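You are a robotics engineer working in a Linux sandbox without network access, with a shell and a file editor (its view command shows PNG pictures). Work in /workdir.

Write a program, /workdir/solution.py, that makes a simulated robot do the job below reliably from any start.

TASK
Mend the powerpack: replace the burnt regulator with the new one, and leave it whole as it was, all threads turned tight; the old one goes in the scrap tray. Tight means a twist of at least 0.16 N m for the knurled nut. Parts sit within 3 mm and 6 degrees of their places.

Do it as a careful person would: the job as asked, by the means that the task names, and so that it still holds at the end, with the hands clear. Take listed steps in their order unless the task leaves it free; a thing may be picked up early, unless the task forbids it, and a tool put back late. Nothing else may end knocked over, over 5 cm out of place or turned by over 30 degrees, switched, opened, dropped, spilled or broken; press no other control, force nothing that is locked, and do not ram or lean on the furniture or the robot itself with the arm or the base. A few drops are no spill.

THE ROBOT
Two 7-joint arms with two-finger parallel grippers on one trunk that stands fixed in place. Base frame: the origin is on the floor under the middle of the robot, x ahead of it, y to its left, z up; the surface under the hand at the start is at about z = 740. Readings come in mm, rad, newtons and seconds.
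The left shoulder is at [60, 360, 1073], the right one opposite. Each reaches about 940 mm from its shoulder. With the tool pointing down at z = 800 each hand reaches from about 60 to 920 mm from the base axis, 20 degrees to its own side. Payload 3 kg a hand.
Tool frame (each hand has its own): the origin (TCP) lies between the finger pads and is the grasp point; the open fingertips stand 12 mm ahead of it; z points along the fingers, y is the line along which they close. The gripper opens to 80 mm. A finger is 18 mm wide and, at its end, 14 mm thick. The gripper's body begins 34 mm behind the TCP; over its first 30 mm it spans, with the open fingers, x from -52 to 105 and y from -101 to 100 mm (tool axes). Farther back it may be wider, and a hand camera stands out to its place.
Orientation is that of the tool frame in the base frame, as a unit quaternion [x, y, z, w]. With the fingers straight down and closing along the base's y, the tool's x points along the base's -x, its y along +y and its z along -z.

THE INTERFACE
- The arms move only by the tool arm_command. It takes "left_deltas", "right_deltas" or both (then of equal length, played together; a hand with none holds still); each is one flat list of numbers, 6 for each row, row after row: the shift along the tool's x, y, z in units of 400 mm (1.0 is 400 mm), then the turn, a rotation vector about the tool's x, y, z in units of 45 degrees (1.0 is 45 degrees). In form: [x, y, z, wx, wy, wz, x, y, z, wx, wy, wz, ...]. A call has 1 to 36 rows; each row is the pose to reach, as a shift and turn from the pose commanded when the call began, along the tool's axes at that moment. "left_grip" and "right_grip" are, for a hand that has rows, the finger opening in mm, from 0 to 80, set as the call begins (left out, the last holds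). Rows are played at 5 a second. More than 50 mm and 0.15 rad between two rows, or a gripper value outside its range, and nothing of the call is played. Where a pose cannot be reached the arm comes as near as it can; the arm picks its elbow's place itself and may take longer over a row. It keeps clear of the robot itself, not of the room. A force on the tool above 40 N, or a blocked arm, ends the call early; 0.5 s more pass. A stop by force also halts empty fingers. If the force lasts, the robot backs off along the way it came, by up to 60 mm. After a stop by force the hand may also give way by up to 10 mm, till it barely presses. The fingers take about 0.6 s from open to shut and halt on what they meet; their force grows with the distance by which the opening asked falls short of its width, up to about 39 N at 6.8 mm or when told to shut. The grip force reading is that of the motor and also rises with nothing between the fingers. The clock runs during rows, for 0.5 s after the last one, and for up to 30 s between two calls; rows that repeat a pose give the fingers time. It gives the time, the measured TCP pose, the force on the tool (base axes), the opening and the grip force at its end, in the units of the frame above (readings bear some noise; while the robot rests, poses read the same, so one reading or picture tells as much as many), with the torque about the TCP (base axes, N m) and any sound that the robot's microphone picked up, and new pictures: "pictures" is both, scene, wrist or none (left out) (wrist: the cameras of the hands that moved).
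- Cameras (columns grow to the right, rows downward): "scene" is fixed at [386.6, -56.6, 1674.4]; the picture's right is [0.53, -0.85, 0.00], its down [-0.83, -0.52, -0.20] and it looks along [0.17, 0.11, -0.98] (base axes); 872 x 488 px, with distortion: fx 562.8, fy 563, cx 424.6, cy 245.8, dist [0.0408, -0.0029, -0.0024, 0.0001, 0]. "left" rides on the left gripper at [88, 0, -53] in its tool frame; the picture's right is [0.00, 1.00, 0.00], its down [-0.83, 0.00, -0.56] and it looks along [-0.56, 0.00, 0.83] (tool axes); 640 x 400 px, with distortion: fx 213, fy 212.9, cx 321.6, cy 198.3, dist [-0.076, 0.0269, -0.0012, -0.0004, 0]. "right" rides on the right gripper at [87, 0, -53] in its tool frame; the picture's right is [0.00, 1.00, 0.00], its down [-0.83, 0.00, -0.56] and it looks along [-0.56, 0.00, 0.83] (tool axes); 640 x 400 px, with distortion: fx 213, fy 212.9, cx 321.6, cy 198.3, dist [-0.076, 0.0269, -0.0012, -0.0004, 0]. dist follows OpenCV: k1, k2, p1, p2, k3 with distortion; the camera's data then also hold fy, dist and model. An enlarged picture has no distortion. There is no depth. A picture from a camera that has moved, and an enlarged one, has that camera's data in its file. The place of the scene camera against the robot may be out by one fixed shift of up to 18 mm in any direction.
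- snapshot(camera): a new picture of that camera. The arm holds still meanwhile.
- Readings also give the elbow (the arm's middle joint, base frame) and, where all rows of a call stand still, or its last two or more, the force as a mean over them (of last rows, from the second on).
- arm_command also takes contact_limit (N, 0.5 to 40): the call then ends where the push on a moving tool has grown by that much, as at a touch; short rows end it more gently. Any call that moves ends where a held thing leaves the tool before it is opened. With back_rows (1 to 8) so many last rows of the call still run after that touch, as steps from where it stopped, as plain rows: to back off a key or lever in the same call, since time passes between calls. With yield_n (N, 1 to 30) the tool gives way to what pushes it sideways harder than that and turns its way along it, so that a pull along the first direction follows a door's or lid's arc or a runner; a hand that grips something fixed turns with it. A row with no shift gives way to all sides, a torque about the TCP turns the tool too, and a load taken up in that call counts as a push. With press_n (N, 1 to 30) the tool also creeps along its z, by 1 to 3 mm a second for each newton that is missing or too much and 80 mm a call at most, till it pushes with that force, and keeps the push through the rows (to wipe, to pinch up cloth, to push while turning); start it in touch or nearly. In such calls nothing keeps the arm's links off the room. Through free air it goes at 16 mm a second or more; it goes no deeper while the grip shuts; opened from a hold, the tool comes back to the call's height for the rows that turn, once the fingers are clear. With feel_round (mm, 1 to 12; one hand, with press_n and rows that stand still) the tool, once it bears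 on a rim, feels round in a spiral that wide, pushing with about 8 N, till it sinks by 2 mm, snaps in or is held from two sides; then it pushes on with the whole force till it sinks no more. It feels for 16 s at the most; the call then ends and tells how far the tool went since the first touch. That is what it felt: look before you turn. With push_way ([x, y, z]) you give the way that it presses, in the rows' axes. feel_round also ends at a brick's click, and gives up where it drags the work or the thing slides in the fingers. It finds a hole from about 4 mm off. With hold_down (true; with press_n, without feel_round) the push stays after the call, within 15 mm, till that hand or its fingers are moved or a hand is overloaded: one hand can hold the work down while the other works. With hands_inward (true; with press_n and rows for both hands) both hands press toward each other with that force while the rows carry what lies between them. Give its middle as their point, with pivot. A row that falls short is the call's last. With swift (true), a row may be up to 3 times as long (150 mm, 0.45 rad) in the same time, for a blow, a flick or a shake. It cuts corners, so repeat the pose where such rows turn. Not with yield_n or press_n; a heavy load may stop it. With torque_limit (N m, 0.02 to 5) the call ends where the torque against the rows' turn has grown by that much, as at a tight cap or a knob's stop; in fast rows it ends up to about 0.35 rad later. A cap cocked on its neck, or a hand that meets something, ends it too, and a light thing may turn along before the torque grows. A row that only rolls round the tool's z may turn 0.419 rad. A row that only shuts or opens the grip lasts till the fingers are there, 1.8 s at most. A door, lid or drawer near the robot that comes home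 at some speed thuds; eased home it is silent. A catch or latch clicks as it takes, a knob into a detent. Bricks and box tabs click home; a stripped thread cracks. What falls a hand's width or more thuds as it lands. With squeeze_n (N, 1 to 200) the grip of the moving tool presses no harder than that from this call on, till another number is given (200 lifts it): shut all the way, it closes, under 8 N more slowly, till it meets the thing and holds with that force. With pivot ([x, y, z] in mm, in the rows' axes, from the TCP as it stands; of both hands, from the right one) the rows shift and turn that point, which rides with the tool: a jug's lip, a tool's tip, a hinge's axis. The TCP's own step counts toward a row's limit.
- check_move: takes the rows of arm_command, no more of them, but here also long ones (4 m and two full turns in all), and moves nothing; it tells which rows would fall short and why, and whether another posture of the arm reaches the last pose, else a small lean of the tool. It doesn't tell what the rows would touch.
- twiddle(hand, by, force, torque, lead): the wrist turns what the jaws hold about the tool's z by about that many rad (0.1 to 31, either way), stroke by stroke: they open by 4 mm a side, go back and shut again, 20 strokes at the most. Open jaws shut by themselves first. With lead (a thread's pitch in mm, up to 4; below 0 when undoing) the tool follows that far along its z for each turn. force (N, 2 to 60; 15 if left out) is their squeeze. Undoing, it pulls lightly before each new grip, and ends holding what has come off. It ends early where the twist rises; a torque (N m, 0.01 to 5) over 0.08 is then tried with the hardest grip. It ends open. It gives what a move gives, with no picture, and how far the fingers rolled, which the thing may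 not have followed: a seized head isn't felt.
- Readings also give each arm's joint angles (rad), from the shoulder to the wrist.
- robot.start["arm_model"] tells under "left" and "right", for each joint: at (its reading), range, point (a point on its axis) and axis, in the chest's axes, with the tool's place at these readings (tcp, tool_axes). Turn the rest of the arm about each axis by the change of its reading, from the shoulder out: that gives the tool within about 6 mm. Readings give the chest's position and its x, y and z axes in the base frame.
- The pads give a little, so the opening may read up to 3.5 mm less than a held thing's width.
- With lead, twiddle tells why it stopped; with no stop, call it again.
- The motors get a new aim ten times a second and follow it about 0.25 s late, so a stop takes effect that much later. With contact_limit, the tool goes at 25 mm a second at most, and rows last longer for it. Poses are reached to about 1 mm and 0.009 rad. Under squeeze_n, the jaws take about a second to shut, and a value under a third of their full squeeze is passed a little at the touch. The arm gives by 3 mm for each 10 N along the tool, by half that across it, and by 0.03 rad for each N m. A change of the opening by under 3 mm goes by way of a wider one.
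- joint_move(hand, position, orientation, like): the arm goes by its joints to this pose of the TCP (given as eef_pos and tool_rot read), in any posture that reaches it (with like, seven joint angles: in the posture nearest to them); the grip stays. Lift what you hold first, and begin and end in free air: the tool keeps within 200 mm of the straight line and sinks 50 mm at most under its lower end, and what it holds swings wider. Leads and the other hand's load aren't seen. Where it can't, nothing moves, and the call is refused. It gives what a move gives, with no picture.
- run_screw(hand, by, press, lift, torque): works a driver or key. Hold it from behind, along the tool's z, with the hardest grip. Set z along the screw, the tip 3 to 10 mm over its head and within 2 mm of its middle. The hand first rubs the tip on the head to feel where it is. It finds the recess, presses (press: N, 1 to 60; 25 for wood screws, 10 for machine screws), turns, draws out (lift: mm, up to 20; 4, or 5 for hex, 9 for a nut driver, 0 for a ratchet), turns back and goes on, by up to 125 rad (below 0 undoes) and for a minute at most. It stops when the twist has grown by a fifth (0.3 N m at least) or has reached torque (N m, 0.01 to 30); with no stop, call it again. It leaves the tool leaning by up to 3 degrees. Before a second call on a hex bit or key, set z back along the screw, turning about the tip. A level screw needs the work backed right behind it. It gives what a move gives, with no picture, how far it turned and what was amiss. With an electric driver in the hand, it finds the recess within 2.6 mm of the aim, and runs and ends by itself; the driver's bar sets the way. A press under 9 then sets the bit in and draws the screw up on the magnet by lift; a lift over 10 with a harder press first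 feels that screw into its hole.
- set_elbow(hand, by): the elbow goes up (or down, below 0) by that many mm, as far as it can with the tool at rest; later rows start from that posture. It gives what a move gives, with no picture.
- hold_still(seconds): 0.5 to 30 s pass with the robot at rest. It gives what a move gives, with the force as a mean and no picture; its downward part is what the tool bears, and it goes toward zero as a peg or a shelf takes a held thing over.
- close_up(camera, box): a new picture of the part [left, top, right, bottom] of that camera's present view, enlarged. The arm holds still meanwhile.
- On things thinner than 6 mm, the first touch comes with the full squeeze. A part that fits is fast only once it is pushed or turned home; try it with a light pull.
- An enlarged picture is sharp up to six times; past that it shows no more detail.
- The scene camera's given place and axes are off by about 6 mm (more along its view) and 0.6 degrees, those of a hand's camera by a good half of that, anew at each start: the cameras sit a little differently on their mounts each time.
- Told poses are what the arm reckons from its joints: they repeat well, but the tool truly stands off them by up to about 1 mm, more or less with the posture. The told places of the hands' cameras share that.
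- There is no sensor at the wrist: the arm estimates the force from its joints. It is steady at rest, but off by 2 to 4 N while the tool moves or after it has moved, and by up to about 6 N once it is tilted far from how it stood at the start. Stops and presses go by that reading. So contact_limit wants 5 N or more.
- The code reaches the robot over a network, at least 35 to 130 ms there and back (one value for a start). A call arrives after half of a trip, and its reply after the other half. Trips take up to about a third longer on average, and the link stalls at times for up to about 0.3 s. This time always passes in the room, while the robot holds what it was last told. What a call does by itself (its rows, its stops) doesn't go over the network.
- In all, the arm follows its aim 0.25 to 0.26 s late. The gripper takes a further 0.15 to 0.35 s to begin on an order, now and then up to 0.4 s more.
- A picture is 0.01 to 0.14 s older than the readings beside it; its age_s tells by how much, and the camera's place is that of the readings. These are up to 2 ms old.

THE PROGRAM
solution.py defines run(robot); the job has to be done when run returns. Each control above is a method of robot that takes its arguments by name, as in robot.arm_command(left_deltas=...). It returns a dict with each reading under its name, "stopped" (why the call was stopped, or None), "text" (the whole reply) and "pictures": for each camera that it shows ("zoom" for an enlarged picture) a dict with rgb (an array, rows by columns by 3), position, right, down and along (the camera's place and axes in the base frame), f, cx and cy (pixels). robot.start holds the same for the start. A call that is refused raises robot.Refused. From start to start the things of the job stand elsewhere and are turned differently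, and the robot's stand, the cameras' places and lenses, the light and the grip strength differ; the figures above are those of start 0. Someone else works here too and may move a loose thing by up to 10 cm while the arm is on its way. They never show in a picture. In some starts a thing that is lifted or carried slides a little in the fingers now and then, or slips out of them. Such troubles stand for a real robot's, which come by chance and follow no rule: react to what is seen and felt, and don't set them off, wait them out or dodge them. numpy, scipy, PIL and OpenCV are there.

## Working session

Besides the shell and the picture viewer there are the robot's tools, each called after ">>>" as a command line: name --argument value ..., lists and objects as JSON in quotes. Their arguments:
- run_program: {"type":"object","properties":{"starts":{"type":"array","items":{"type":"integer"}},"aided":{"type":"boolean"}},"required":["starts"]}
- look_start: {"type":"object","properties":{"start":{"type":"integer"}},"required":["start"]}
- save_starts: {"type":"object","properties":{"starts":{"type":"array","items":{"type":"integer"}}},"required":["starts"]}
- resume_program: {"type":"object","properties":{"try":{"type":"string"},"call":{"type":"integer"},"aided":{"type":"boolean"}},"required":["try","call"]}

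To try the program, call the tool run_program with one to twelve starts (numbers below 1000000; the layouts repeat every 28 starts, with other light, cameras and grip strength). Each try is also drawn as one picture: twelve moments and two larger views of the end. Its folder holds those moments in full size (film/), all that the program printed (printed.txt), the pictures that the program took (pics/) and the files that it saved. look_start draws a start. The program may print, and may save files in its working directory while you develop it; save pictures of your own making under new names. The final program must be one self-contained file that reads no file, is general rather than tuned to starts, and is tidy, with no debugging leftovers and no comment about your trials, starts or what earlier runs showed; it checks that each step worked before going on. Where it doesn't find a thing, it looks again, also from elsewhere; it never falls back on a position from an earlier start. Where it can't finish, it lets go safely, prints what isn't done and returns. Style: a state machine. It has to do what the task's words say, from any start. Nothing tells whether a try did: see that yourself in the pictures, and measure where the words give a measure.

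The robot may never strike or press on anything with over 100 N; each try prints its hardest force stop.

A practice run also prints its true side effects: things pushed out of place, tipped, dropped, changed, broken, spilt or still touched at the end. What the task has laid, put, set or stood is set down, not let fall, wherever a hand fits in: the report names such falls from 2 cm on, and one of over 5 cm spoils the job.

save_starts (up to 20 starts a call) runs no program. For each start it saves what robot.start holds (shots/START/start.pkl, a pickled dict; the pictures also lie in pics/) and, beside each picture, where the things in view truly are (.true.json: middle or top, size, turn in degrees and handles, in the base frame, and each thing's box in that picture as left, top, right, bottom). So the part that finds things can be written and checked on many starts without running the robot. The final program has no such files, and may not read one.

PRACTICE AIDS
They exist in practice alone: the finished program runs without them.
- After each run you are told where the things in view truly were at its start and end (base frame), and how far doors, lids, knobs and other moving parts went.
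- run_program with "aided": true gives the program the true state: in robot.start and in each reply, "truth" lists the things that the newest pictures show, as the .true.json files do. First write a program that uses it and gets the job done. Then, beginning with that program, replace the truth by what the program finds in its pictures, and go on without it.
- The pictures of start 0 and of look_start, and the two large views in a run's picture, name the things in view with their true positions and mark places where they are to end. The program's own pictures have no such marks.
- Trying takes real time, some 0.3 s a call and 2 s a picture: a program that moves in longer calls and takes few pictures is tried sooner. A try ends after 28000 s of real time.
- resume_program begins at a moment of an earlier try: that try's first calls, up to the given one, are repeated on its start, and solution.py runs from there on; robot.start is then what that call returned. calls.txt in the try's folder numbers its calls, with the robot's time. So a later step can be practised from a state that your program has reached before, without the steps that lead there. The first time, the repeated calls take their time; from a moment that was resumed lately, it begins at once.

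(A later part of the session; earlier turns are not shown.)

```bash
cd /workdir; ls; ls dev dev/src; wc -l dev/src/*; cat dev/src/10_geometry* dev/src/20_edges*
```

```text
dev
pics
runs
shots
solution.py
start0
view
dev:
audit.py
ba.py
ba1.pkl
ba2.py
ba3.py
base.py
build.py
cal1.py
col.py
colstat.py
drops.py
ex_test.py
hook.py
kin_test.py
lean.py
m1.py
m2.py
mont.py
mounts.pkl
plan_all.py
plan_test.py
rec_test.py
rect.py
showhand.py
showld.py
sol.py
src
src_021
sub.py
sum.py
t.py
t2.py
tab.py
tips.py
torque.py

dev/src:
10_geometry.py
20_edges.py
25_things.py
30_view.py
35_find.py
40_arm.py
50_plan.py
60_crew.py
70_job.py
  134 dev/src/10_geometry.py
  115 dev/src/20_edges.py
  177 dev/src/25_things.py
  178 dev/src/30_view.py
  122 dev/src/35_find.py
  219 dev/src/40_arm.py
  346 dev/src/50_plan.py
  325 dev/src/60_crew.py
  272 dev/src/70_job.py
 1888 total
"""Mend the powerpack: swap its burnt regulator for the new one.

A state machine undoes the nut, lays cover and heat sink aside, moves the burnt
regulator to the scrap tray, seats the new one and builds the pack up again.
Every thing is found with the cameras right before it is handled, and every
step is checked before the next one begins.

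Lengths are in mm, angles in rad, and a pose is a 4 x 4 matrix.
"""
import math
from dataclasses import dataclass, replace
from enum import Enum
from functools import cached_property, lru_cache
from itertools import combinations, product

import cv2
import numpy as np
from scipy.spatial.transform import Rotation

DEG = math.pi / 180
UP = np.array([0.0, 0.0, 1.0])
TABLE_Z = 740.0


class Setback(Exception):
    """A step did not work; its state is entered anew."""


# ---------------------------------------------------------------- geometry

def make_pose(place=(0, 0, 0), turn=(0, 0, 0)):
    """The pose with this place and this rotation vector."""
    pose = np.eye(4)
    pose[:3, :3] = cv2.Rodrigues(np.array(turn, float))[0]
    pose[:3, 3] = place
    return pose


def flat_pose(x, y, z, yaw=0.0):
    return make_pose((x, y, z), (0, 0, yaw))


def tool_down(place, yaw):
    """A tool pose with the fingers straight down and its x along the heading yaw."""
    return flat_pose(*place, yaw) @ np.diag([1.0, -1.0, -1.0, 1.0])


def inverse(pose):
    back = np.eye(4)
    back[:3, :3] = pose[:3, :3].T
    back[:3, 3] = -pose[:3, :3].T @ pose[:3, 3]
    return back


def carry(pose, points):
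    """Points given in the pose's frame, in the frame that the pose is given in."""
    return np.asarray(points, float) @ pose[:3, :3].T + pose[:3, 3]


def shifted(pose, by):
    moved = pose.copy()
    moved[:3, 3] += by
    return moved


def at_height(pose, z):
    return shifted(pose, UP * (z - pose[2, 3]))


def spun(pose, angle):
    """The pose turned about the vertical through its own origin."""
    turned = flat_pose(0, 0, 0, angle) @ pose
    turned[:3, 3] = pose[:3, 3]
    return turned


def turn_of(pose):
    return Rotation.from_matrix(pose[:3, :3]).as_rotvec()


def offset(start, end):
    """Shift and rotation vector from one pose to another, in the first one's axes."""
    step = inverse(start) @ end
    return np.r_[step[:3, 3], turn_of(step)]


def yaw_of(pose):
    return math.atan2(pose[1, 0], pose[0, 0])


def tilt_of(pose):
    return math.acos(np.clip(pose[2, 2], -1, 1))


def levelled(pose, z):
    return flat_pose(pose[0, 3], pose[1, 3], z, yaw_of(pose))


def wrap(angle):
    return (angle + math.pi) % (2 * math.pi) - math.pi


def apart(one, other):
    """The level distance between two poses."""
    return float(np.linalg.norm(one[:2, 3] - other[:2, 3]))


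def heading(angle):
    return np.array([math.cos(angle), math.sin(angle), 0.0])


def box_points(xs, ys, zs):
    return np.stack(np.meshgrid(xs, ys, zs, indexing="ij"), -1).reshape(-1, 3).astype(float)


def level_grid(xs, ys):
    """Points at height zero, in rows along x and columns along y."""
    return box_points(xs, ys, [0]).reshape(len(xs), len(ys), 3)


def spaced(half, step):
    """Even steps from -half to half, none longer than step."""
    return np.linspace(-half, half, math.ceil(2 * half / step) + 1)


def poses_at(places, turns):
    """Each of the turns at each of the places."""
    poses = np.tile(np.array(turns), (len(places), 1, 1, 1))
    poses[..., :3, 3] = places[:, None]
    return poses.reshape(-1, 4, 4)


def carry_all(poses, points):
    return points @ poses[:, :3, :3].transpose(0, 2, 1) + poses[:, None, :3, 3]


# ---------------------------------------------------------------- edge models

# Weights on red, green and blue that tell the inside of an edge from its outside.
LIGHTER = np.array([1.0, 1.0, 1.0]) / 3
DARKER = -LIGHTER
REDDER = np.array([1.0, -1.0, 0.0])
GREENER = np.array([-0.5, 1.0, -0.5])
LESS_GREEN = np.array([0.5, -1.5, 0.3])
BLUER = np.array([-0.5, -0.5, 1.0])
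MORE_RED = np.array([1.0, 0.0, 0.0])
MORE_BLUE = np.array([0.0, 0.0, 1.0])

# When an edge shows: the range of the cosine between its outward side and the way to the camera.
EDGE_ON = 0.06
ALWAYS, FACING, AVERTED, UNSEEN = (-1, 1), (0.05, 1), (-1, -0.05), (-1, EDGE_ON)


@dataclass
class Edges:
    """Points on a thing's edges, each with its direction, outward side and contrast."""
    at: np.ndarray
    along: np.ndarray
    out: np.ndarray
    tint: np.ndarray
    shows: np.ndarray
    signed: np.ndarray      # False where the contrast may go either way
    face: np.ndarray        # the normal of a face that has to be in sight, or zero
    squarely: np.ndarray    # the least cosine at which that face has to be seen

    def __add__(self, other):
        return Edges(*(np.concatenate(pair) for pair in zip(vars(self).values(),
                                                            vars(other).values())))

    def moved(self, pose):
        turn = pose[:3, :3].T
        return replace(self, at=carry(pose, self.at), along=self.along @ turn, out=self.out @ turn,
                       face=self.face @ turn)

    def either_way(self):
        return replace(self, signed=np.zeros_like(self.signed))

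    def on_face(self, normal, squarely=0.3):
        return replace(self, face=np.broadcast_to(normal, self.at.shape), squarely=np.full(len(self.at), squarely))

    def shown_to(self, camera):
        """Which of them show from that place."""
        towards = camera - self.at
        towards /= np.linalg.norm(towards, axis=1, keepdims=True)
        facing, (low, high) = np.sum(self.out * towards, 1), self.shows.T
        return (np.sum(self.face * towards, 1) >= self.squarely) & (low <= facing) & (facing <= high)


def edges_at(at, out, tint, shows=ALWAYS, along=None):
    at = np.array(at, float)
    out = np.broadcast_to(np.array(out, float), at.shape)
    along = np.cross(UP, out) if along is None else np.broadcast_to(along, at.shape)
    count = len(at)
    return Edges(at, along, out, np.tile(tint, (count, 1)), np.tile(shows, (count, 1)), np.ones(count, bool),
                 np.zeros_like(at), np.zeros(count))


def line(start, end, out, tint, count, shows=ALWAYS):
    way = np.subtract(end, start, dtype=float)
    return edges_at(np.linspace(start, end, count), out, tint, shows, way / np.linalg.norm(way))


def circle(x, y, z, radius, tint, count, shows=ALWAYS):
    out = np.array([heading(2 * math.pi * (k + 0.5) / count) for k in range(count)])
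    return edges_at(out * radius + (x, y, z), out, tint, shows)


def rectangle(x, y, z, length, width, tint, counts, corner=1.0, shows=ALWAYS):
    """The four sides of a level rectangle, short of its corners."""
    a, b = length / 2, width / 2
    sides = []
    for side in (-1, 1):
        for along in np.linspace(corner - a, a - corner, counts[0] + 2)[1:-1]:
            sides.append(((x + along, y + side * b, z), (0, side, 0)))
        for across in np.linspace(corner - b, b - corner, counts[1] + 2)[1:-1]:
            sides.append(((x + side * a, y + across, z), (side, 0, 0)))
    return edges_at([at for at, _ in sides], [out for _, out in sides], tint, shows)


def joined(edges):
    edges = list(edges)
    return sum(edges[1:], edges[0])


def crease(at, one, other, tint):
    """Points where faces with these normals meet; they show where only one of them is in sight."""
    along = np.cross(one, other)
    along /= np.linalg.norm(along, axis=-1, keepdims=True)
    return joined(edges_at(at, out, tint, UNSEEN, along).on_face(face, EDGE_ON)
                  for face, out in ((one, other), (other, one)))


def box_outline(size, tint):
    """The outline of a box that stands on the origin, from whichever side it is seen."""
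    half, edges = np.divide(size, 2), []
    for one, other in combinations(np.vstack([np.eye(3), -np.eye(3)]), 2):
        if one @ other == 0:
            along = np.abs(np.cross(one, other))
            at = (one + other + UP) * half + np.outer(spaced(along @ half - 4.5, 5), along)
            edges.append(crease(at, one, other, tint))
    return joined(edges)


def drum_outline(radius, low, high, tint):
    """The outline of an upright cylinder, from whichever side it is seen."""
    out, before, after = (np.array([heading((turn + by) * DEG) for turn in range(0, 360, 15)])
                          for by in (0, -15, 15))
    return (crease(out * radius + UP * high, out, UP, tint) + crease(out * radius + UP * low, out, -UP, tint)
            + joined(crease(out * radius + UP * z, before, after, tint) for z in np.linspace(low, high, 5)[1:-1]))
```

```bash
cd /workdir; cat dev/src/25_things* dev/src/30_view*
```

```text
# ---------------------------------------------------------------- the things

# Colours, as lowest and highest logs of red/green, blue/green and green, less the table's.
GREEN = (-0.12, -0.12, -1.2), (0.11, 0.12, 0.7)
BEIGE = (0.24, -0.25, -0.5), (0.46, 0.0, 0.7)
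WHITE = (0.12, 0.0, -0.2), (0.42, 0.35, 0.9)
BLUE = (-0.7, 0.3, -1.2), (0.12, 1.0, 0.4)
RED = (0.8, -0.3, -2.0), (2.2, 0.4, 0.2)
BLACK = (0.12, -0.1, -2.5), (0.38, 0.3, -0.4)
GREY = (0.1, 0.0, -1.4), (0.36, 0.25, 1.2)
BROWN = (0.33, -0.15, -1.6), (0.7, 0.12, -0.2)
YELLOW = (0.35, -1.0, -0.9), (0.75, -0.4, 0.5)
ORANGE = (0.38, -0.45, -1.1), (0.7, -0.15, 0.2)

PITCH = 1.0         # of the nut's thread, in mm a turn
THREAD_TURNS = 6    # from where the nut takes the thread to where it bears on the cover
HEIGHT_WORTH = 2.5  # heights are known better than places, so a gap over a thing counts for more


@dataclass
class Patch:
    """A level rectangle of one colour or, with a border, a band round it of any other."""
    colour: tuple
    centre: tuple
    size: tuple
    border: float = 0.0

    def kernel(self, yaw, cell):
        reach = int((math.hypot(*self.centre[:2]) + math.hypot(*self.size) / 2 + self.border) / cell) + 1
        steps = np.arange(-reach, reach + 1) * cell
        local = carry(flat_pose(0, 0, 0, -yaw), level_grid(steps, steps))[..., :2] - self.centre[:2]
        beyond = np.max(np.abs(local) - np.divide(self.size, 2), -1)
        cells = (beyond > 0) & (beyond <= self.border) if self.border else beyond <= 0
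        return (cells / cells.sum()).astype(np.float32)


@dataclass(eq=False)
class Thing:
    """What a thing looks like, in a frame at the middle of its foot, and where it is."""
    name: str
    size: tuple
    edges: Edges
    patches: list
    solid: Edges = None        # its edges from all sides, for a part that may topple
    blocks: list = None        # (x, y, length, width, top) of the room that it takes up
    handle: tuple = None       # (x, z) of the grasp point, and length and width there
    seat: tuple = None         # its place in the frame of the base
    entry: float = 0.0         # how far over its seat it meets what guides it
    twofold: bool = False      # its outline is the same after half a turn
    round: bool = False
    pose: np.ndarray = None
    seated: bool = False
    lost: bool = True          # it has to be sought
    fallen: bool = False       # it may lie askew, or on top of something

    def __post_init__(self):
        self.blocks = self.blocks or [(0, 0, *self.size)]

    @property
    def middle(self):
        return UP * self.size[2] / 2

    def corners(self, margin=0.0):
        length, width, height = self.size
        a, b = length / 2 + margin, width / 2 + margin
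        return box_points((-a, a), (-b, b), (0, height))

    def underside(self):
        length, width, _ = self.size
        return box_points(spaced(length / 2, 12), spaced(width / 2, 12), [0])

    def as_it_lies(self):
        """A toppled part as a level thing of its own, and the way in which its top points there."""
        quarter = math.pi / 2
        hinge = math.atan2(-self.pose[2, 0], self.pose[2, 1])
        hinge = hinge if self.round else round(hinge / quarter) * quarter
        tip = math.atan2(*(self.pose @ flat_pose(0, 0, 0, hinge))[2, 1:3])
        if abs(tip - round(tip / quarter) * quarter) < 12 * DEG:
            tip = round(tip / quarter) * quarter
        own = make_pose(turn=(tip, 0, 0)) @ flat_pose(0, 0, 0, -hinge)
        points = carry(own, self.solid.at)
        length, width, height = np.ptp(points, axis=0)
        own = shifted(own, -points.min(0) - (length / 2, width / 2, 0))
        pose = self.pose @ inverse(own)
        handle = 0, self.handle[1] + (height - self.size[2]) / 2, length, width
        return Thing(self.name, (length, width, height), self.solid.moved(own), [], handle=handle,
                     entry=self.entry, round=self.round and abs(tip) == math.pi,
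                     pose=levelled(pose, pose[2, 3]), fallen=True), own[:3, 2]


def room(points, things):
    """How far the nearest of the points keeps off these things; points lie along the last but one axis."""
    least = np.full(points.shape[:-2], np.inf)
    for thing in things:
        x, y, z = np.moveaxis(carry(inverse(thing.pose), points)[..., None], -2, 0)
        at_x, at_y, length, width, top = np.transpose(thing.blocks)
        beside = np.maximum(np.abs(x - at_x) - length / 2, np.abs(y - at_y) - width / 2)
        gaps = np.maximum(beside, HEIGHT_WORTH * (z - top))
        least = np.minimum(least, gaps.min((-1, -2)))
    return least


def make_base():
    edges = (rectangle(35.5, 0, 17.7, 79, 70.1, MORE_RED, (12, 10))
             + rectangle(-47.9, 0, 56.3, 16.1, 40, MORE_BLUE, (4, 8))
             + circle(5, 22, 41.85, 4.8, LIGHTER, 12) + circle(5, -22, 41.85, 4.8, LIGHTER, 12)
             + rectangle(0, 0, 11.6, 163.6, 87.6, DARKER, (12, 6), 8, AVERTED))
    patches = [Patch(WHITE, (-48, 0, 56), (14, 36)), Patch(YELLOW, (-48, 0, 56), (24, 66)),
               Patch(ORANGE, (36, 0, 18), (78, 70)),
               Patch(GREEN, (0, 0, 12), (0, 0), 40)]
    blocks = [(0, 0, 164, 88, 18), (-48, 0, 48, 72, 57), (5, 0, 13, 57, 42), (-14, 0, 10, 10, 72),
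              (46, 0, 42, 6, 45)]
    return Thing("powerpack base", (164, 88, 72), edges, patches, blocks=blocks)


def make_cover():
    edges = (joined(rectangle(47.35 + 6 * k, 0, 65.7, 2.4, 29.8, DARKER, (1, 5), 0.4) for k in range(-3, 4))
             + rectangle(-56.05, 0, 52.7, 38.1, 30.1, MORE_BLUE, (8, 6))
             + rectangle(0, 0, 52.6, 163.55, 87.55, MORE_RED, (12, 8), 8, AVERTED))
    patches = [Patch(BEIGE, (20, 0, 53), (116, 80)), Patch(WHITE, (-56, 0, 53), (34, 26)),
               Patch(BEIGE, (-56, 30, 53), (44, 22)), Patch(BEIGE, (-56, -30, 53), (44, 22)),
               Patch(BEIGE, (0, 0, 53), (168, 92), 12)]
    blocks = [(0, 0, 164, 88, 52.7), (47, 0, 50, 40, 66)]
    return Thing("cover", (164, 88, 66), edges, patches, blocks=blocks, handle=(47, 66.8, 50, 40),
                 seat=(0, 0, 12), entry=11)


def make_nut():
    edges = (circle(0, 0, 15, 11.17, DARKER, 36, AVERTED).either_way() + circle(0, 0, 15, 2.9, DARKER, 12)
             + circle(0, 0, 4.2, 11.3, DARKER, 36, FACING))
    collar = circle(0, 0, 0, 7.4, DARKER, 20, FACING)
    solid = (drum_outline(11.3, 4.1, 15, LESS_GREEN) + circle(0, 0, 15, 2.9, DARKER, 12).on_face(UP)
             + circle(0, 0, 0, 3.6, DARKER, 12).on_face(-UP) + collar.either_way().on_face(-UP)
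             + crease(collar.at, (collar.out - UP) * 0.7, -UP, LESS_GREEN))
    patches = [Patch(BLACK, (0, 0, 10), (18, 18)), Patch(GREY, (0, 0, 10), (36, 36), 9)]
    return Thing("knurled nut", (23, 23, 15), edges, patches, solid, handle=(0, 14.4, 23, 23),
                 seat=(-13.85, 0, 64.7), entry=7.3, round=True)


def pin_holes(z, tint):
    """The two holes, one wide and one narrow, by which a part goes on the pins of the base."""
    return circle(18, 0, z, 3.55, tint, 12) + circle(-18, 0, z, 2.38, tint, 10)


def make_sink():
    fins = joined(rectangle(0, y, 22, 51.8, 1.9, LIGHTER, (6, 1), 0.5) for y in (-18, -12, -6.2, 6.2, 12, 18))
    edges = fins + pin_holes(5.1, DARKER)
    plate = rectangle(0, 0, 0, 52, 38, LIGHTER, (9, 7), 2, FACING) + pin_holes(0, DARKER)
    seams = joined(line((-22, 19 * side, 5), (22, 19 * side, 5), UP, DARKER, 10).on_face((0, side, 0))
                   for side in (-1, 1))
    solid = (fins.on_face(UP, 0.45) + pin_holes(5.1, DARKER).on_face(UP, 0.75) + plate.on_face(-UP)
             + (seams + box_outline((52, 38, 22), LIGHTER)).either_way())
    patches = [Patch(GREY, (0, 0, 13), (50, 36)), Patch(GREY, (0, 0, 13), (60, 46), 12)]
    return Thing("heat sink", (52, 38, 22), edges, patches, solid, handle=(0, 20, 52, 38),
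                 seat=(45.7, 0, 37), entry=8, twofold=True)


def make_regulator(name, colour, label_tint, hole_tint, outline_tint):
    top = rectangle(0, 0, 16, 25.1, 26.1, label_tint, (8, 8), 2) + pin_holes(16, hole_tint)
    edges = top + rectangle(0, 0, 16, 52, 34, outline_tint, (8, 5), 3, AVERTED)
    solid = top.on_face(UP) + pin_holes(0, hole_tint).on_face(-UP) + box_outline((52, 34, 16), outline_tint)
    patches = [Patch(colour, (-19, 0, 16), (12, 30)), Patch(colour, (19, 0, 16), (12, 30)),
               Patch(colour, (0, 0, 12), (58, 40), 12)]
    return Thing(name, (52, 34, 16), edges, patches, solid, handle=(0, 18, 52, 34),
                 seat=(45.7, 0, 21), entry=24, twofold=True)


def make_tray():
    edges = (rectangle(0, 0, 24, 130, 100, REDDER, (12, 10), 10, AVERTED)
             + rectangle(0, 0, 1, 126, 97, REDDER, (12, 10), 10, FACING))
    patches = [Patch(RED, (0, 0, 24), (128, 98)), Patch(RED, (0, 0, 1), (124, 94)),
               Patch(RED, (0, 0, 13), (134, 104), 15)]
    blocks = [(x, 0, 4, 100, 25) for x in (-63, 63)] + [(0, y, 130, 4, 25) for y in (-48, 48)]
    blocks.append((0, 0, 130, 100, 4))
    return Thing("scrap tray", (130, 100, 25), edges, patches, blocks=blocks, twofold=True)


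# ---------------------------------------------------------------- pictures

def camera_pose(picture):
    """The camera's told pose, with the picture's right, down and depth as its axes."""
    pose = np.eye(4)
    axes = np.column_stack([picture["right"], picture["down"], picture["along"]])
    pose[:3, :3] = Rotation.from_matrix(axes).as_matrix()
    pose[:3, 3] = picture["position"]
    return pose


def lookup(image, pixels):
    """The image's values at any array of pixel places."""
    flat = pixels.reshape(-1, 2).astype(np.float32)
    grid = np.pad(flat, ((0, -len(flat) % 512), (0, 0))).reshape(-1, 512, 2)
    values = cv2.remap(image, grid, None, cv2.INTER_LINEAR, borderMode=cv2.BORDER_REPLICATE)
    values = values.reshape((-1,) + image.shape[2:])[:len(flat)]
    return values.reshape(pixels.shape[:-1] + image.shape[2:])


class Lens:
    """Maps points in a camera's axes to its pixels."""

    def __init__(self, picture):
        self.focal = np.array([picture["f"], picture.get("fy", picture["f"])], float)
        self.centre = np.array([picture["cx"], picture["cy"]], float)
        self.dist = np.array(picture.get("dist", np.zeros(5)), float)
        self.size = np.array(picture["rgb"].shape[1::-1])

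    def pixels(self, points):
        """Points behind the camera or far to its side land outside the picture."""
        depth = np.maximum(points[..., 2], 1e-3)
        x, y = np.clip(points[..., 0] / depth, -3, 3), np.clip(points[..., 1] / depth, -3, 3)
        k1, k2, p1, p2, k3 = self.dist
        r2 = x * x + y * y
        gain = 1 + r2 * (k1 + r2 * (k2 + r2 * k3))
        bent = np.stack([x * gain + 2 * p1 * x * y + p2 * (r2 + 2 * x * x),
                         y * gain + 2 * p2 * x * y + p1 * (r2 + 2 * y * y)], -1)
        return np.where(points[..., 2:] > 5, bent * self.focal + self.centre, -1e3)


@dataclass
class Fit:
    """A pose that was matched to a picture."""
    pose: np.ndarray
    matched: int
    shown: int
    merit: float = -math.inf    # the edges that match, as far as they are plain, less those that do not

    @property
    def share(self):
        return self.matched / max(self.shown, 1)


class View:
    """One picture with its camera's pose, and a mask of what the hand leaves in sight."""

    def __init__(self, picture, pose, tool=None):
        self.lens = Lens(picture)
        self.pose, self.tool = pose, tool
        self.rgb = cv2.GaussianBlur(picture["rgb"].astype(np.float32), (0, 0), 0.7)
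        self.open = np.zeros(self.rgb.shape[:2], np.uint8)
        self.open[2:-2, 2:-2] = 1

    def pixels(self, points):
        return self.lens.pixels(carry(inverse(self.pose), points))

    def in_sight(self, pixels):
        column, row = np.moveaxis(np.clip(pixels, 0, self.lens.size - 1).round().astype(int), -1, 0)
        return self.open[row, column] > 0

    def hide(self, points):
        """Mask the outline of a convex body."""
        outline = cv2.convexHull(self.pixels(points).round().astype(np.int32))
        cv2.fillConvexPoly(self.open, outline, 0)

    @cached_property
    def colours(self):
        """Each pixel's colour against the table's, which cancels the light and the camera's cast."""
        red, green, blue = np.moveaxis(np.log(self.rgb + 8), -1, 0)
        colours = np.dstack([red - green, blue - green, green])
        greenish = (red + blue - 2 * green < -0.27) & (red - green < -0.05) & (blue - green < 0.05)
        return colours - np.median(colours[greenish] if greenish.any() else colours.reshape(-1, 3), 0)

    def likeness(self, colour, points, unseen=0.0):
        """How far each point shows the colour, from 0 to 1."""
        pixels = self.pixels(points)
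        shows = lookup(cv2.inRange(self.colours, *colour), pixels) / np.float32(255)
        return np.where(self.in_sight(pixels), shows, np.float32(unseen))

    def find_edges(self, edges, pose, reach):
        """Seek each edge within reach (mm) of where the pose puts it.

        Gives the edges that should show, the picture's normal to each, its
        pixels per mm, the pixel where it was found, and its strength there.
        """
        edges = edges.moved(pose)
        at, along, out = edges.at, edges.along, edges.out
        pixel = self.pixels(at)
        tangent = self.pixels(at + 0.2 * along) - pixel
        tangent /= np.linalg.norm(tangent, axis=1, keepdims=True) + 1e-9
        normal = tangent[:, ::-1] * (1, -1)
        scale = np.sum((self.pixels(at + 0.2 * out) - pixel) * normal, 1) / 0.2
        normal *= np.sign(scale)[:, None]
        shown = np.flatnonzero(self.in_sight(pixel) & (np.abs(scale) > 0.05)
                               & edges.shown_to(self.pose[:3, 3]))
        pixel, tangent, normal = pixel[shown], tangent[shown], normal[shown]
        scale = np.abs(scale[shown])
        if not len(shown):
            return shown, normal, scale, pixel, np.zeros(0)
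        limit = np.maximum(reach * scale, 1.5)
        count = int(2 * limit.max()) + 4
        steps = np.arange(-count, count + 1) * 0.5
        probe = pixel[:, None] + steps[None, :, None] * normal[:, None]
        colours = sum(lookup(self.rgb, probe + side * tangent[:, None]) for side in (-1.2, 0, 1.2)) / 3
        profile = np.einsum("nsc,nc->ns", colours, edges.tint[shown])
        drop = (profile[:, :-4] - profile[:, 4:]) / (colours.mean((1, 2))[:, None] + 30)
        drop, steps = np.where(edges.signed[shown, None], drop, np.abs(drop)), steps[2:-2]
        middle = drop[:, 1:-1]
        peak = (middle >= drop[:, :-2]) & (middle > drop[:, 2:]) & (np.abs(steps[1:-1]) <= limit[:, None])
        nearness = 1 - 0.5 * (steps[1:-1] / limit[:, None]) ** 2
        best = np.argmax(np.where(peak, middle * nearness, -1), 1) + 1
        rows = np.arange(len(shown))
        before, top, after = (drop[rows, best + k] for k in (-1, 0, 1))
        fraction = np.clip(0.5 * (before - after) / np.minimum(before - 2 * top + after, -1e-6), -1, 1)
        found = pixel + (steps[best] + 0.5 * fraction)[:, None] * normal
        return shown, normal, scale, found, peak[rows, best - 1] * top

    def fit(self, edges, start, slack, reaches=(2.5, 2.0, 1.5, 1.0, 0.7, 0.5), prior=None):
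        """Match edges to the picture; slack is how far each of the six freedoms may stray."""
        pose, prior = start, start if prior is None else prior
        nudges = np.array([0.05] * 3 + [0.001] * 3)
        nudged = [make_pose(step[:3], step[3:]) for step in np.diag(nudges)]
        for reach in reaches:
            shown, normal, scale, found, strength = self.find_edges(edges, pose, reach)
            good = strength > 0.025
            if good.sum() < 8:
                return Fit(pose, 0, len(shown))
            at, normal, scale, found = edges.at[shown[good]], normal[good], scale[good], found[good]
            here = self.pixels(carry(pose, at))
            miss = np.sum((found - here) * normal, 1)
            slope = np.column_stack([np.sum((self.pixels(carry(pose @ nudge, at)) - here) * normal, 1)
                                     for nudge in nudged]) / nudges
            noise = np.maximum(0.3 * reach * scale, 0.5)
            pull = 1 / np.square(slack)
            step = np.zeros(6)
            for _ in range(4):
                weight = 1 / noise ** 2 / (1 + ((miss - slope @ step) / noise) ** 2) ** 2
                step = np.linalg.solve(slope.T @ (slope * weight[:, None]) + np.diag(pull),
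                                       slope.T @ (miss * weight) + pull * offset(pose, prior))
            pose = pose @ make_pose(step[:3], step[3:])
        matched = np.abs(miss - slope @ step) < np.maximum(0.3 * scale, 0.7)
        plain = np.minimum(strength[good][matched] / 0.08, 1).sum()
        return Fit(pose, int(matched.sum()), len(shown), plain - 0.4 * len(shown))

    def contrast(self, edges, poses, step):
        """For each pose, how well the picture's contrasts agree with the edges."""
        seen_from = inverse(self.pose) @ np.asarray(poses)
        shown = edges.shown_to(inverse(seen_from[len(poses) // 2])[:3, 3])
        colours, sight = [], True
        for side in (-step, step):
            points = (edges.at + side * edges.out)[shown]
            pixels = self.lens.pixels(points @ seen_from[:, :3, :3].transpose(0, 2, 1)
                                      + seen_from[:, None, :3, 3])
            colours.append(lookup(self.rgb, pixels))
            sight = sight & self.in_sight(pixels)
        inner, outer = colours
        drop = np.einsum("pnc,nc->pn", inner - outer, edges.tint[shown]) / ((inner + outer).mean(2) / 2 + 30)
        return np.sum(np.clip(np.where(edges.signed[shown], drop, np.abs(drop)), -0.15, 0.25) * sight, 1)

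    def best_fit(self, edges, expected, starts, slack, step=1.0):
        """The best match among fits from the expected pose and the most promising of many others."""
        order = np.argsort(-self.contrast(edges, starts, step))[:4]
        fits = [self.fit(edges, start, slack, prior=expected) for start in [expected, *(starts[k] for k in order)]]
        most = max(fit.matched for fit in fits)
        return next(fit for fit in fits if fit.matched >= 0.97 * most)
```

```bash
cd /workdir; cat dev/src/35_find* dev/src/40_arm*
```

```text
# ---------------------------------------------------------------- finding things

# How far a fit may stray, freedom by freedom.
STANDING = (5, 5, 0.3, 0.003, 0.003, 0.1)   # for a thing that stands on something level
ASKEW = (5, 5, 5, 0.08, 0.08, 0.1)          # for one that need not
TUMBLED = (8, 8, 8, 0.2, 0.2, 0.2)          # and for one that may lie any way up


class Table:
    """The table top; its frame has x along it and y towards the wall behind it."""

    def __init__(self, pose, half):
        self.pose, self.half = pose, np.array(half, float)

    @staticmethod
    def find(views):
        """The rectangle round the largest green area in these views, or None."""
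        cell = 4
        grid = level_grid(np.arange(-200, 1400, cell), np.arange(-1100, 1100, cell)) + UP * TABLE_Z
        green = np.max([view.likeness(GREEN, grid) for view in views], 0) > 0.5
        green = cv2.morphologyEx(green.astype(np.uint8), cv2.MORPH_OPEN, np.ones((5, 5)))
        count, labels, sizes, _ = cv2.connectedComponentsWithStats(green)
        if count < 2 or sizes[1:, cv2.CC_STAT_AREA].max() * cell ** 2 < 1e5:
            return None
        top = grid[labels == 1 + np.argmax(sizes[1:, cv2.CC_STAT_AREA])][:, :2]
        middle, (length, width), angle = cv2.minAreaRect(top.astype(np.float32))
        if length < width:
            length, width, angle = width, length, angle + 90
        pose = flat_pose(*middle, TABLE_Z, angle * DEG)
        if pose[:2, 1] @ middle < 0:
            pose = spun(pose, math.pi)
        table = Table(pose, (length / 2, width / 2))
        for view in views:
            table.refine(view)
        return table

    def refine(self, view):
        """Match the edge along the wall, where this view shows it from near enough."""
        a, b = self.half
        edge = line((20 - a, b, 0), (a - 20, b, 0), (0, 1, 0), GREENER, 120)
        fit = view.fit(edge, self.pose, (0.01, 4, 0.01, 1e-5, 1e-5, 0.005), reaches=(10, 6, 4, 3))
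        if fit.matched >= 25:
            self.pose = fit.pose

    def local(self, points):
        return carry(inverse(self.pose), points)

    def to_wall(self, points):
        return self.half[1] + 2 - self.local(points)[..., 1]

    def to_rim(self, points):
        return np.min(self.half - np.abs(self.local(points)[..., :2]), -1)

    def grid(self, cell, margin=0.0):
        xs, ys = (np.arange(-half - margin, half + margin, cell) for half in self.half)
        return carry(self.pose, level_grid(xs, ys))


def sightings(view, thing, table, foot, others):
    """Scores and rough poses where the view's colours suggest the thing, with its foot that high."""
    cell = 3
    grid = table.grid(cell, 30)
    layers = [view.likeness(patch.colour, grid + UP * (foot + patch.centre[2]), 0.25)
              for patch in thing.patches]
    yaws = [0] if thing.round else np.arange(0, 180 if thing.twofold else 360, 7.5) * DEG
    scores = np.ones((len(yaws),) + grid.shape[:2], np.float32)
    for score, yaw in zip(scores, yaws):
        for patch, layer in zip(thing.patches, layers):
            share = cv2.filter2D(layer, -1, patch.kernel(yaw, cell))
            score *= 1 - share if patch.border else share
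    best, found = scores.max(0) * (table.to_rim(grid) > 0), []
    if foot and not thing.seated:
        best *= room(grid[..., None, :], others) < 20
    for _ in range(2):
        cell_at = np.unravel_index(np.argmax(best), best.shape)
        if best[cell_at] < 0.15:
            break
        yaw = yaw_of(table.pose) + yaws[np.argmax(scores[(slice(None), *cell_at)])]
        found.append((float(best[cell_at]), flat_pose(*grid[cell_at][:2], TABLE_Z + foot, yaw)))
        best[np.linalg.norm(grid - grid[cell_at], axis=2) < thing.size[1]] = 0
    return found


def match(view, thing, guess, doubt, slack):
    """The fit of a thing whose outline lies within doubt (mm) of where the guess puts it."""
    turns = [0] if thing.round else spaced(doubt, 1.6) / (thing.size[0] / 2)
    shifts = box_points(spaced(doubt, 1.6), spaced(doubt, 1.6), [0]) @ guess[:3, :3].T
    starts = [shifted(pose, shift) for turn in turns for pose in [spun(guess, turn)] for shift in shifts]
    fit = view.best_fit(thing.edges, guess, starts, (*slack[:5], 1e-4) if thing.round else slack)
    if thing.twofold and thing.seat and not thing.seated:
        # Only its two holes, one wide and one narrow, tell which way round it lies.
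        reverse = view.fit(thing.edges, fit.pose @ flat_pose(0, 0, 0, math.pi), slack)
        if reverse.matched >= fit.matched + 7:
            return reverse
    return fit


def recognise(view, thing, guess):
    """The best fit of a fallen part whose middle is about where the guess puts it, whichever way up."""
    if thing.round:
        tips = [(tip, 0) for tip in range(0, 181, 30)]
    else:
        tips = [(90, 0), (0, 90), *((over + x, y) for over in (0, 180)
                                    for x, y in ((0, 0), (20, 0), (0, 20), (0, -20)))]
    edges = thing.solid.moved(make_pose(-thing.middle))
    places = carry(guess, thing.middle) + box_points(spaced(10, 2.5), spaced(10, 2.5), [0])
    fits = []
    for tip in tips:
        starts = []
        for yaw in range(0, 360, 20 if thing.round else 8):
            turn = Rotation.from_euler("xyz", (*tip, yaw), degrees=True).as_rotvec()
            poses = poses_at(places, [make_pose(turn=turn)])
            scores = view.contrast(edges, poses, 1.7)
            starts.append((scores.max(), poses[np.argmax(scores)]))
        starts.sort(key=lambda start: -start[0])
        for _, start in starts[:5]:
            fit = view.fit(edges, start, TUMBLED, (3.5, 3, 2.5, 2, 1.5))
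            fits.append(view.fit(edges, fit.pose, TUMBLED))
    best = max(fits, key=lambda fit: fit.merit)
    return replace(best, pose=best.pose @ make_pose(-thing.middle))


# ---------------------------------------------------------------- the arms

ROW_UNITS = np.array([400.0] * 3 + [math.pi / 4] * 3)
MOUNT = make_pose((86.65, 0, -52.8), Rotation.from_matrix(
    [[0, -0.8269, -0.5624], [1, 0, 0], [0, -0.5624, 0.8269]]).as_rotvec())
WRIST_BACK, WRIST_ASIDE = 207.0, 88.0
UPPER_ARM, FOREARM, FOREARM_KINK = 326.6, 392.8, 12 * DEG
WRIST_NEAR, WRIST_EASY, WRIST_LIMIT = 260.0, 670.0, 706.0
MOST_ACROSS = 51 * DEG      # how far an arm reaches across the trunk


def finger_edges(gap):
    """The edges of the dark finger pads, in the tool's frame."""
    edges = []
    for side in (-1, 1):
        def at(x, y, z):
            return x, side * (gap / 2 + y), z
        edges += [line(at(8.75, 2, 9.68), at(8.75, 7.5, 9.83), (0, 0, 1), DARKER, 5),
                  line(at(8.75, 9.46, 7), at(8.75, 9.46, -4), (0, side, 0), DARKER, 8),
                  line(at(6, 8.05, -5.78), at(-7, 8.05, -5.78), (0, side, 0), DARKER, 7),
                  line(at(-8.75, 1.5, -5.32), at(-8.75, 6.2, -5.44), (-1, 0, 0), DARKER, 5)]
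    return joined(edges)


def hand_bodies(gap):
    """The convex parts of the hand that its own camera sees."""
    bodies = [box_points((-35, 35), (-101, 101), (-34, -45))]
    for side in (-1, 1):
        pad = box_points((-10, 10), side * (gap / 2 + np.array([-0.5, 15.5])), (-7, 11.5))
        root = box_points((-13, 13), side * (gap / 2 + np.array([8, 32])), [-36])
        bodies += [pad, np.vstack([pad[np.abs(pad[:, 1]) > gap / 2 + 5], root])]
    return bodies


@lru_cache
def hand_points(gap, side):
    """Points all over the outside of the left (1) or right (-1) hand and its wrist, in the tool's frame."""
    points = [box_points((-30, -15, 0, 15, 30), spaced(84, 12), [-34]),
              box_points((-30, 30), spaced(84, 21), (-60, -95)),
              box_points((-15, 0, 15), (-101, -92, 92, 101), (-34, -75)),
              box_points(np.linspace(45, 105, 6), spaced(21, 12), [-41]), box_points([105], (-21, 21), [-75]),
              box_points((-52, -41), (-20, 0, 20), [-45]), box_points([-52], (-20, 0, 20), (-70, -95)),
              carry(flat_pose(0, 0, 0, side * 135 * DEG), box_points((66, 88), (-22, 0, 22), (-105, -165)))]
    points += [[radius * heading(k * 30 * DEG) + UP * z for k in range(12)]
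               for radius, z in ((55, -120), (65, -207), (55, -260))]
    for outward, z in ((0, 12), (5, 12), (10, 12), (14.5, 12), (16.5, -6), (22, -20), (27, -34)):
        points.append(box_points(spaced(9, 6), (-gap / 2 - outward, gap / 2 + outward), [z]))
    return np.vstack(points)


def path(start, end, step, turn=0.14, spin=None):
    """Even poses from start (left out) to end; spin is the turn about the vertical on the way."""
    spin = wrap(yaw_of(end) - yaw_of(start)) if spin is None else spin
    shift, lean = end[:3, 3] - start[:3, 3], offset(start, spun(end, -spin))[3:]
    count = max(1, math.ceil(np.linalg.norm(shift) / step),
                math.ceil((abs(spin) + np.linalg.norm(lean)) / turn))
    return [shifted(spun(start @ make_pose(turn=lean * part), spin * part), shift * part)
            for part in np.arange(1, count + 1) / count]


class Arm:
    """One arm with its gripper and camera."""

    def __init__(self, robot, hand):
        self.robot, self.hand, self.reading = robot, hand, robot.start
        model = robot.start["arm_model"][hand]
        self.shoulder = np.add(robot.start["chest position"], model["point"][0])
        self.side = np.sign(self.shoulder[1])
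        self.rolls = np.sort(np.multiply(model["range"][6], np.sign(model["axis"][6][2])))
        self.aim = self.pose        # where the tool settles under the present command
        self.settled = 1            # free moves that this estimate rests on
        self.mount = MOUNT
        self.load = None            # the thing in the fingers
        self.held = None            # its pose in the tool's frame
        self.width = None           # the opening that it gave
        self.shut = False
        self.parked = False

    @property
    def pose(self):
        turn = Rotation.from_quat(self.reading[self.hand + "_tool_rot"]).as_rotvec()
        return make_pose(self.reading[self.hand + "_eef_pos"], turn)

    @property
    def gap(self):
        return self.reading[self.hand + "_finger_gap"]

    def holds(self):
        """Whether the load is still between the fingers."""
        return abs(self.gap - self.width) < 3

    # ------------------------------------------------------------ reach

    def posture(self, tools):
        """For one tool pose or many: the wrist's distance from the shoulder, and its roll."""
        x, y, z = np.einsum("...ij,...i->j...", tools[..., :3, :3], self.shoulder - tools[..., :3, 3])
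        middle = self.rolls.mean()
        return np.hypot(np.hypot(x, y) - WRIST_ASIDE, z + WRIST_BACK), middle + wrap(np.arctan2(y, x) - middle)

    def bend(self, tools):
        """How far the hand is bent down from the line of the forearm, with the elbow up."""
        x, y, z = np.moveaxis(tools[..., :3, 3] - self.shoulder, -1, 0)
        out = np.hypot(x, y)
        slope = np.arctan2(-tools[..., 2, 2], (tools[..., 0, 2] * x + tools[..., 1, 2] * y) / out)
        ahead = out - WRIST_BACK * np.cos(slope) - WRIST_ASIDE * np.sin(slope)
        below = -z - WRIST_BACK * np.sin(slope) + WRIST_ASIDE * np.cos(slope)
        reach = np.hypot(ahead, below)
        inner = np.arccos(np.clip((reach ** 2 + FOREARM ** 2 - UPPER_ARM ** 2) / (2 * reach * FOREARM), -1, 1))
        return slope - np.arctan2(below, ahead) - inner - FOREARM_KINK

    def strain(self, tools):
        """A cost that grows towards the limits of the arm, and is infinite beyond them."""
        reach, roll = self.posture(tools)
        spare = np.minimum(roll - self.rolls[0], self.rolls[1] - roll)
        cost = (((reach - np.clip(reach, WRIST_NEAR, WRIST_EASY)) / 10) ** 2
                + (np.maximum(0.2 - self.bend(tools), 0) / 0.1) ** 2
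                + 0.4 * np.abs(roll) + 8 * np.maximum(0.7 - spare, 0))
        x, y, _ = np.moveaxis(tools[..., :3, 3] - self.shoulder, -1, 0)
        across = np.arctan2(-self.side * y, x)
        return np.where((reach < WRIST_LIMIT) & (spare > 0.25) & (across < MOST_ACROSS), cost, np.inf)

    def drawn_in(self, tool, reach):
        """The tool pose, moved towards the shoulder as far as the wrist lies beyond that reach."""
        x, y, _ = self.shoulder - tool[:3, 3]
        return shifted(tool, heading(math.atan2(y, x)) * max(self.posture(tool)[0] - reach, 0))

    def spin_between(self, start, end):
        """The turn about the vertical from one tool pose to another that the wrist can make."""
        roll = self.posture(end)[1] - self.posture(start)[1]
        return roll + wrap(yaw_of(end) - yaw_of(start) - roll)

    def hull(self, tool, gap):
        """Points all over the hand at that pose and opening."""
        return carry(tool, hand_points(round(gap), self.side))

    def bulk(self, tool):
        """Points all over the hand and what it holds now, at that pose."""
        points = self.hull(tool, self.gap)
        return np.vstack([points, carry(tool @ self.held, self.load.corners())]) if self.load else points

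    # ------------------------------------------------------------ moves

    def play(self, poses, grip=None, free=True, **options):
        """Pass through these poses; False if the arm stopped short. Free: nothing is touched."""
        if grip is not None:
            options[self.hand + "_grip"], self.shut = float(grip), grip == 0
        while poses:
            rows = np.array([offset(self.aim, pose) for pose in poses[:36]])
            count = 1 + np.argmax(np.append(np.linalg.norm(rows[:-1, 3:], axis=1) > 2.7, True))
            options[self.hand + "_deltas"] = (rows[:count] / ROW_UNITS).ravel().tolist()
            self.reading = self.robot.arm_command(**options)
            options.pop(self.hand + "_grip", None)
            self.aim, poses = poses[count - 1], poses[count:]
            miss = offset(self.aim, self.pose)
            short = np.linalg.norm(miss[:3]) > 8 or np.linalg.norm(miss[3:]) > 0.1
            if self.reading["stopped"] or short or "press_n" in options:
                self.aim, self.settled = self.pose, 0
                return not self.reading["stopped"] and (not short or "press_n" in options)
            if free:
                self.settled = min(self.settled + 1, 4)
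                self.aim = self.aim @ make_pose(miss[:3] / self.settled, miss[3:] / self.settled)
        return True

    def move(self, goal, step=40.0, **options):
        return self.play(path(self.aim, goal, step), **options)

    def rise(self, by, step=15.0, **options):
        return self.move(shifted(self.aim, UP * by), step, **options)

    def set_fingers(self, gap, **options):
        self.play([self.aim], grip=gap, free=False, **options)

    def roll(self, angle, turn=0.4, **options):
        """Turn the tool about its own z; a positive angle tightens."""
        count = math.ceil(abs(angle) / turn)
        return self.play([self.aim @ flat_pose(0, 0, 0, angle * (k + 1) / count) for k in range(count)],
                         **options)

    # ------------------------------------------------------------ the camera

    def calibrate(self):
        """Learn from an enlarged picture of the fingers how the camera truly sits on the hand."""
        picture = self.robot.close_up(camera=self.hand, box=[150, 180, 490, 392])["pictures"]["zoom"]
        edges = finger_edges(self.gap).moved(inverse(MOUNT))
        starts = [make_pose(shift) for shift in box_points(spaced(8, 1.6), spaced(8, 1.6), spaced(16, 2))]
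        slack = (2.5, 2.5, 4, 0.0035, 0.0035, 0.0035)
        fit = View(picture, np.eye(4)).best_fit(edges, np.eye(4), starts, slack, step=1.5)
        if fit.share > 0.6:
            self.mount = MOUNT @ inverse(fit.pose)
        return fit.share > 0.6

    def view(self, picture, load_hidden=True):
        tool = camera_pose(picture) @ inverse(MOUNT)
        view = View(picture, tool @ self.mount, tool)
        for body in hand_bodies(self.gap):
            view.hide(carry(tool, body))
        if self.load and load_hidden:
            view.hide(carry(tool @ self.held, self.load.corners(1.5)))
        return view

    def snapshot(self):
        return self.view(self.robot.snapshot(camera=self.hand)["pictures"][self.hand])

    def zoom(self, points):
        """An enlarged picture of these points, or None where they lie outside the camera's field."""
        lens = Lens(self.robot.start["pictures"][self.hand])
        pixels = lens.pixels(carry(inverse(self.pose @ self.mount), points))
        pixels = pixels[pixels[:, 0] > -1e3]
        if not len(pixels):
            return None
        low, high = np.clip(pixels.min(0), 0, lens.size), np.clip(pixels.max(0), 0, lens.size)
        if np.min(high - low) < 8:
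            return None
        half = np.max(np.append((high - low) / lens.size, 1 / 6)) * lens.size / 2
        middle = np.clip((low + high) / 2, half, lens.size - half)
        box = np.r_[middle - half, middle + half].round().astype(int).tolist()
        return self.robot.close_up(camera=self.hand, box=box)["pictures"]["zoom"]
```

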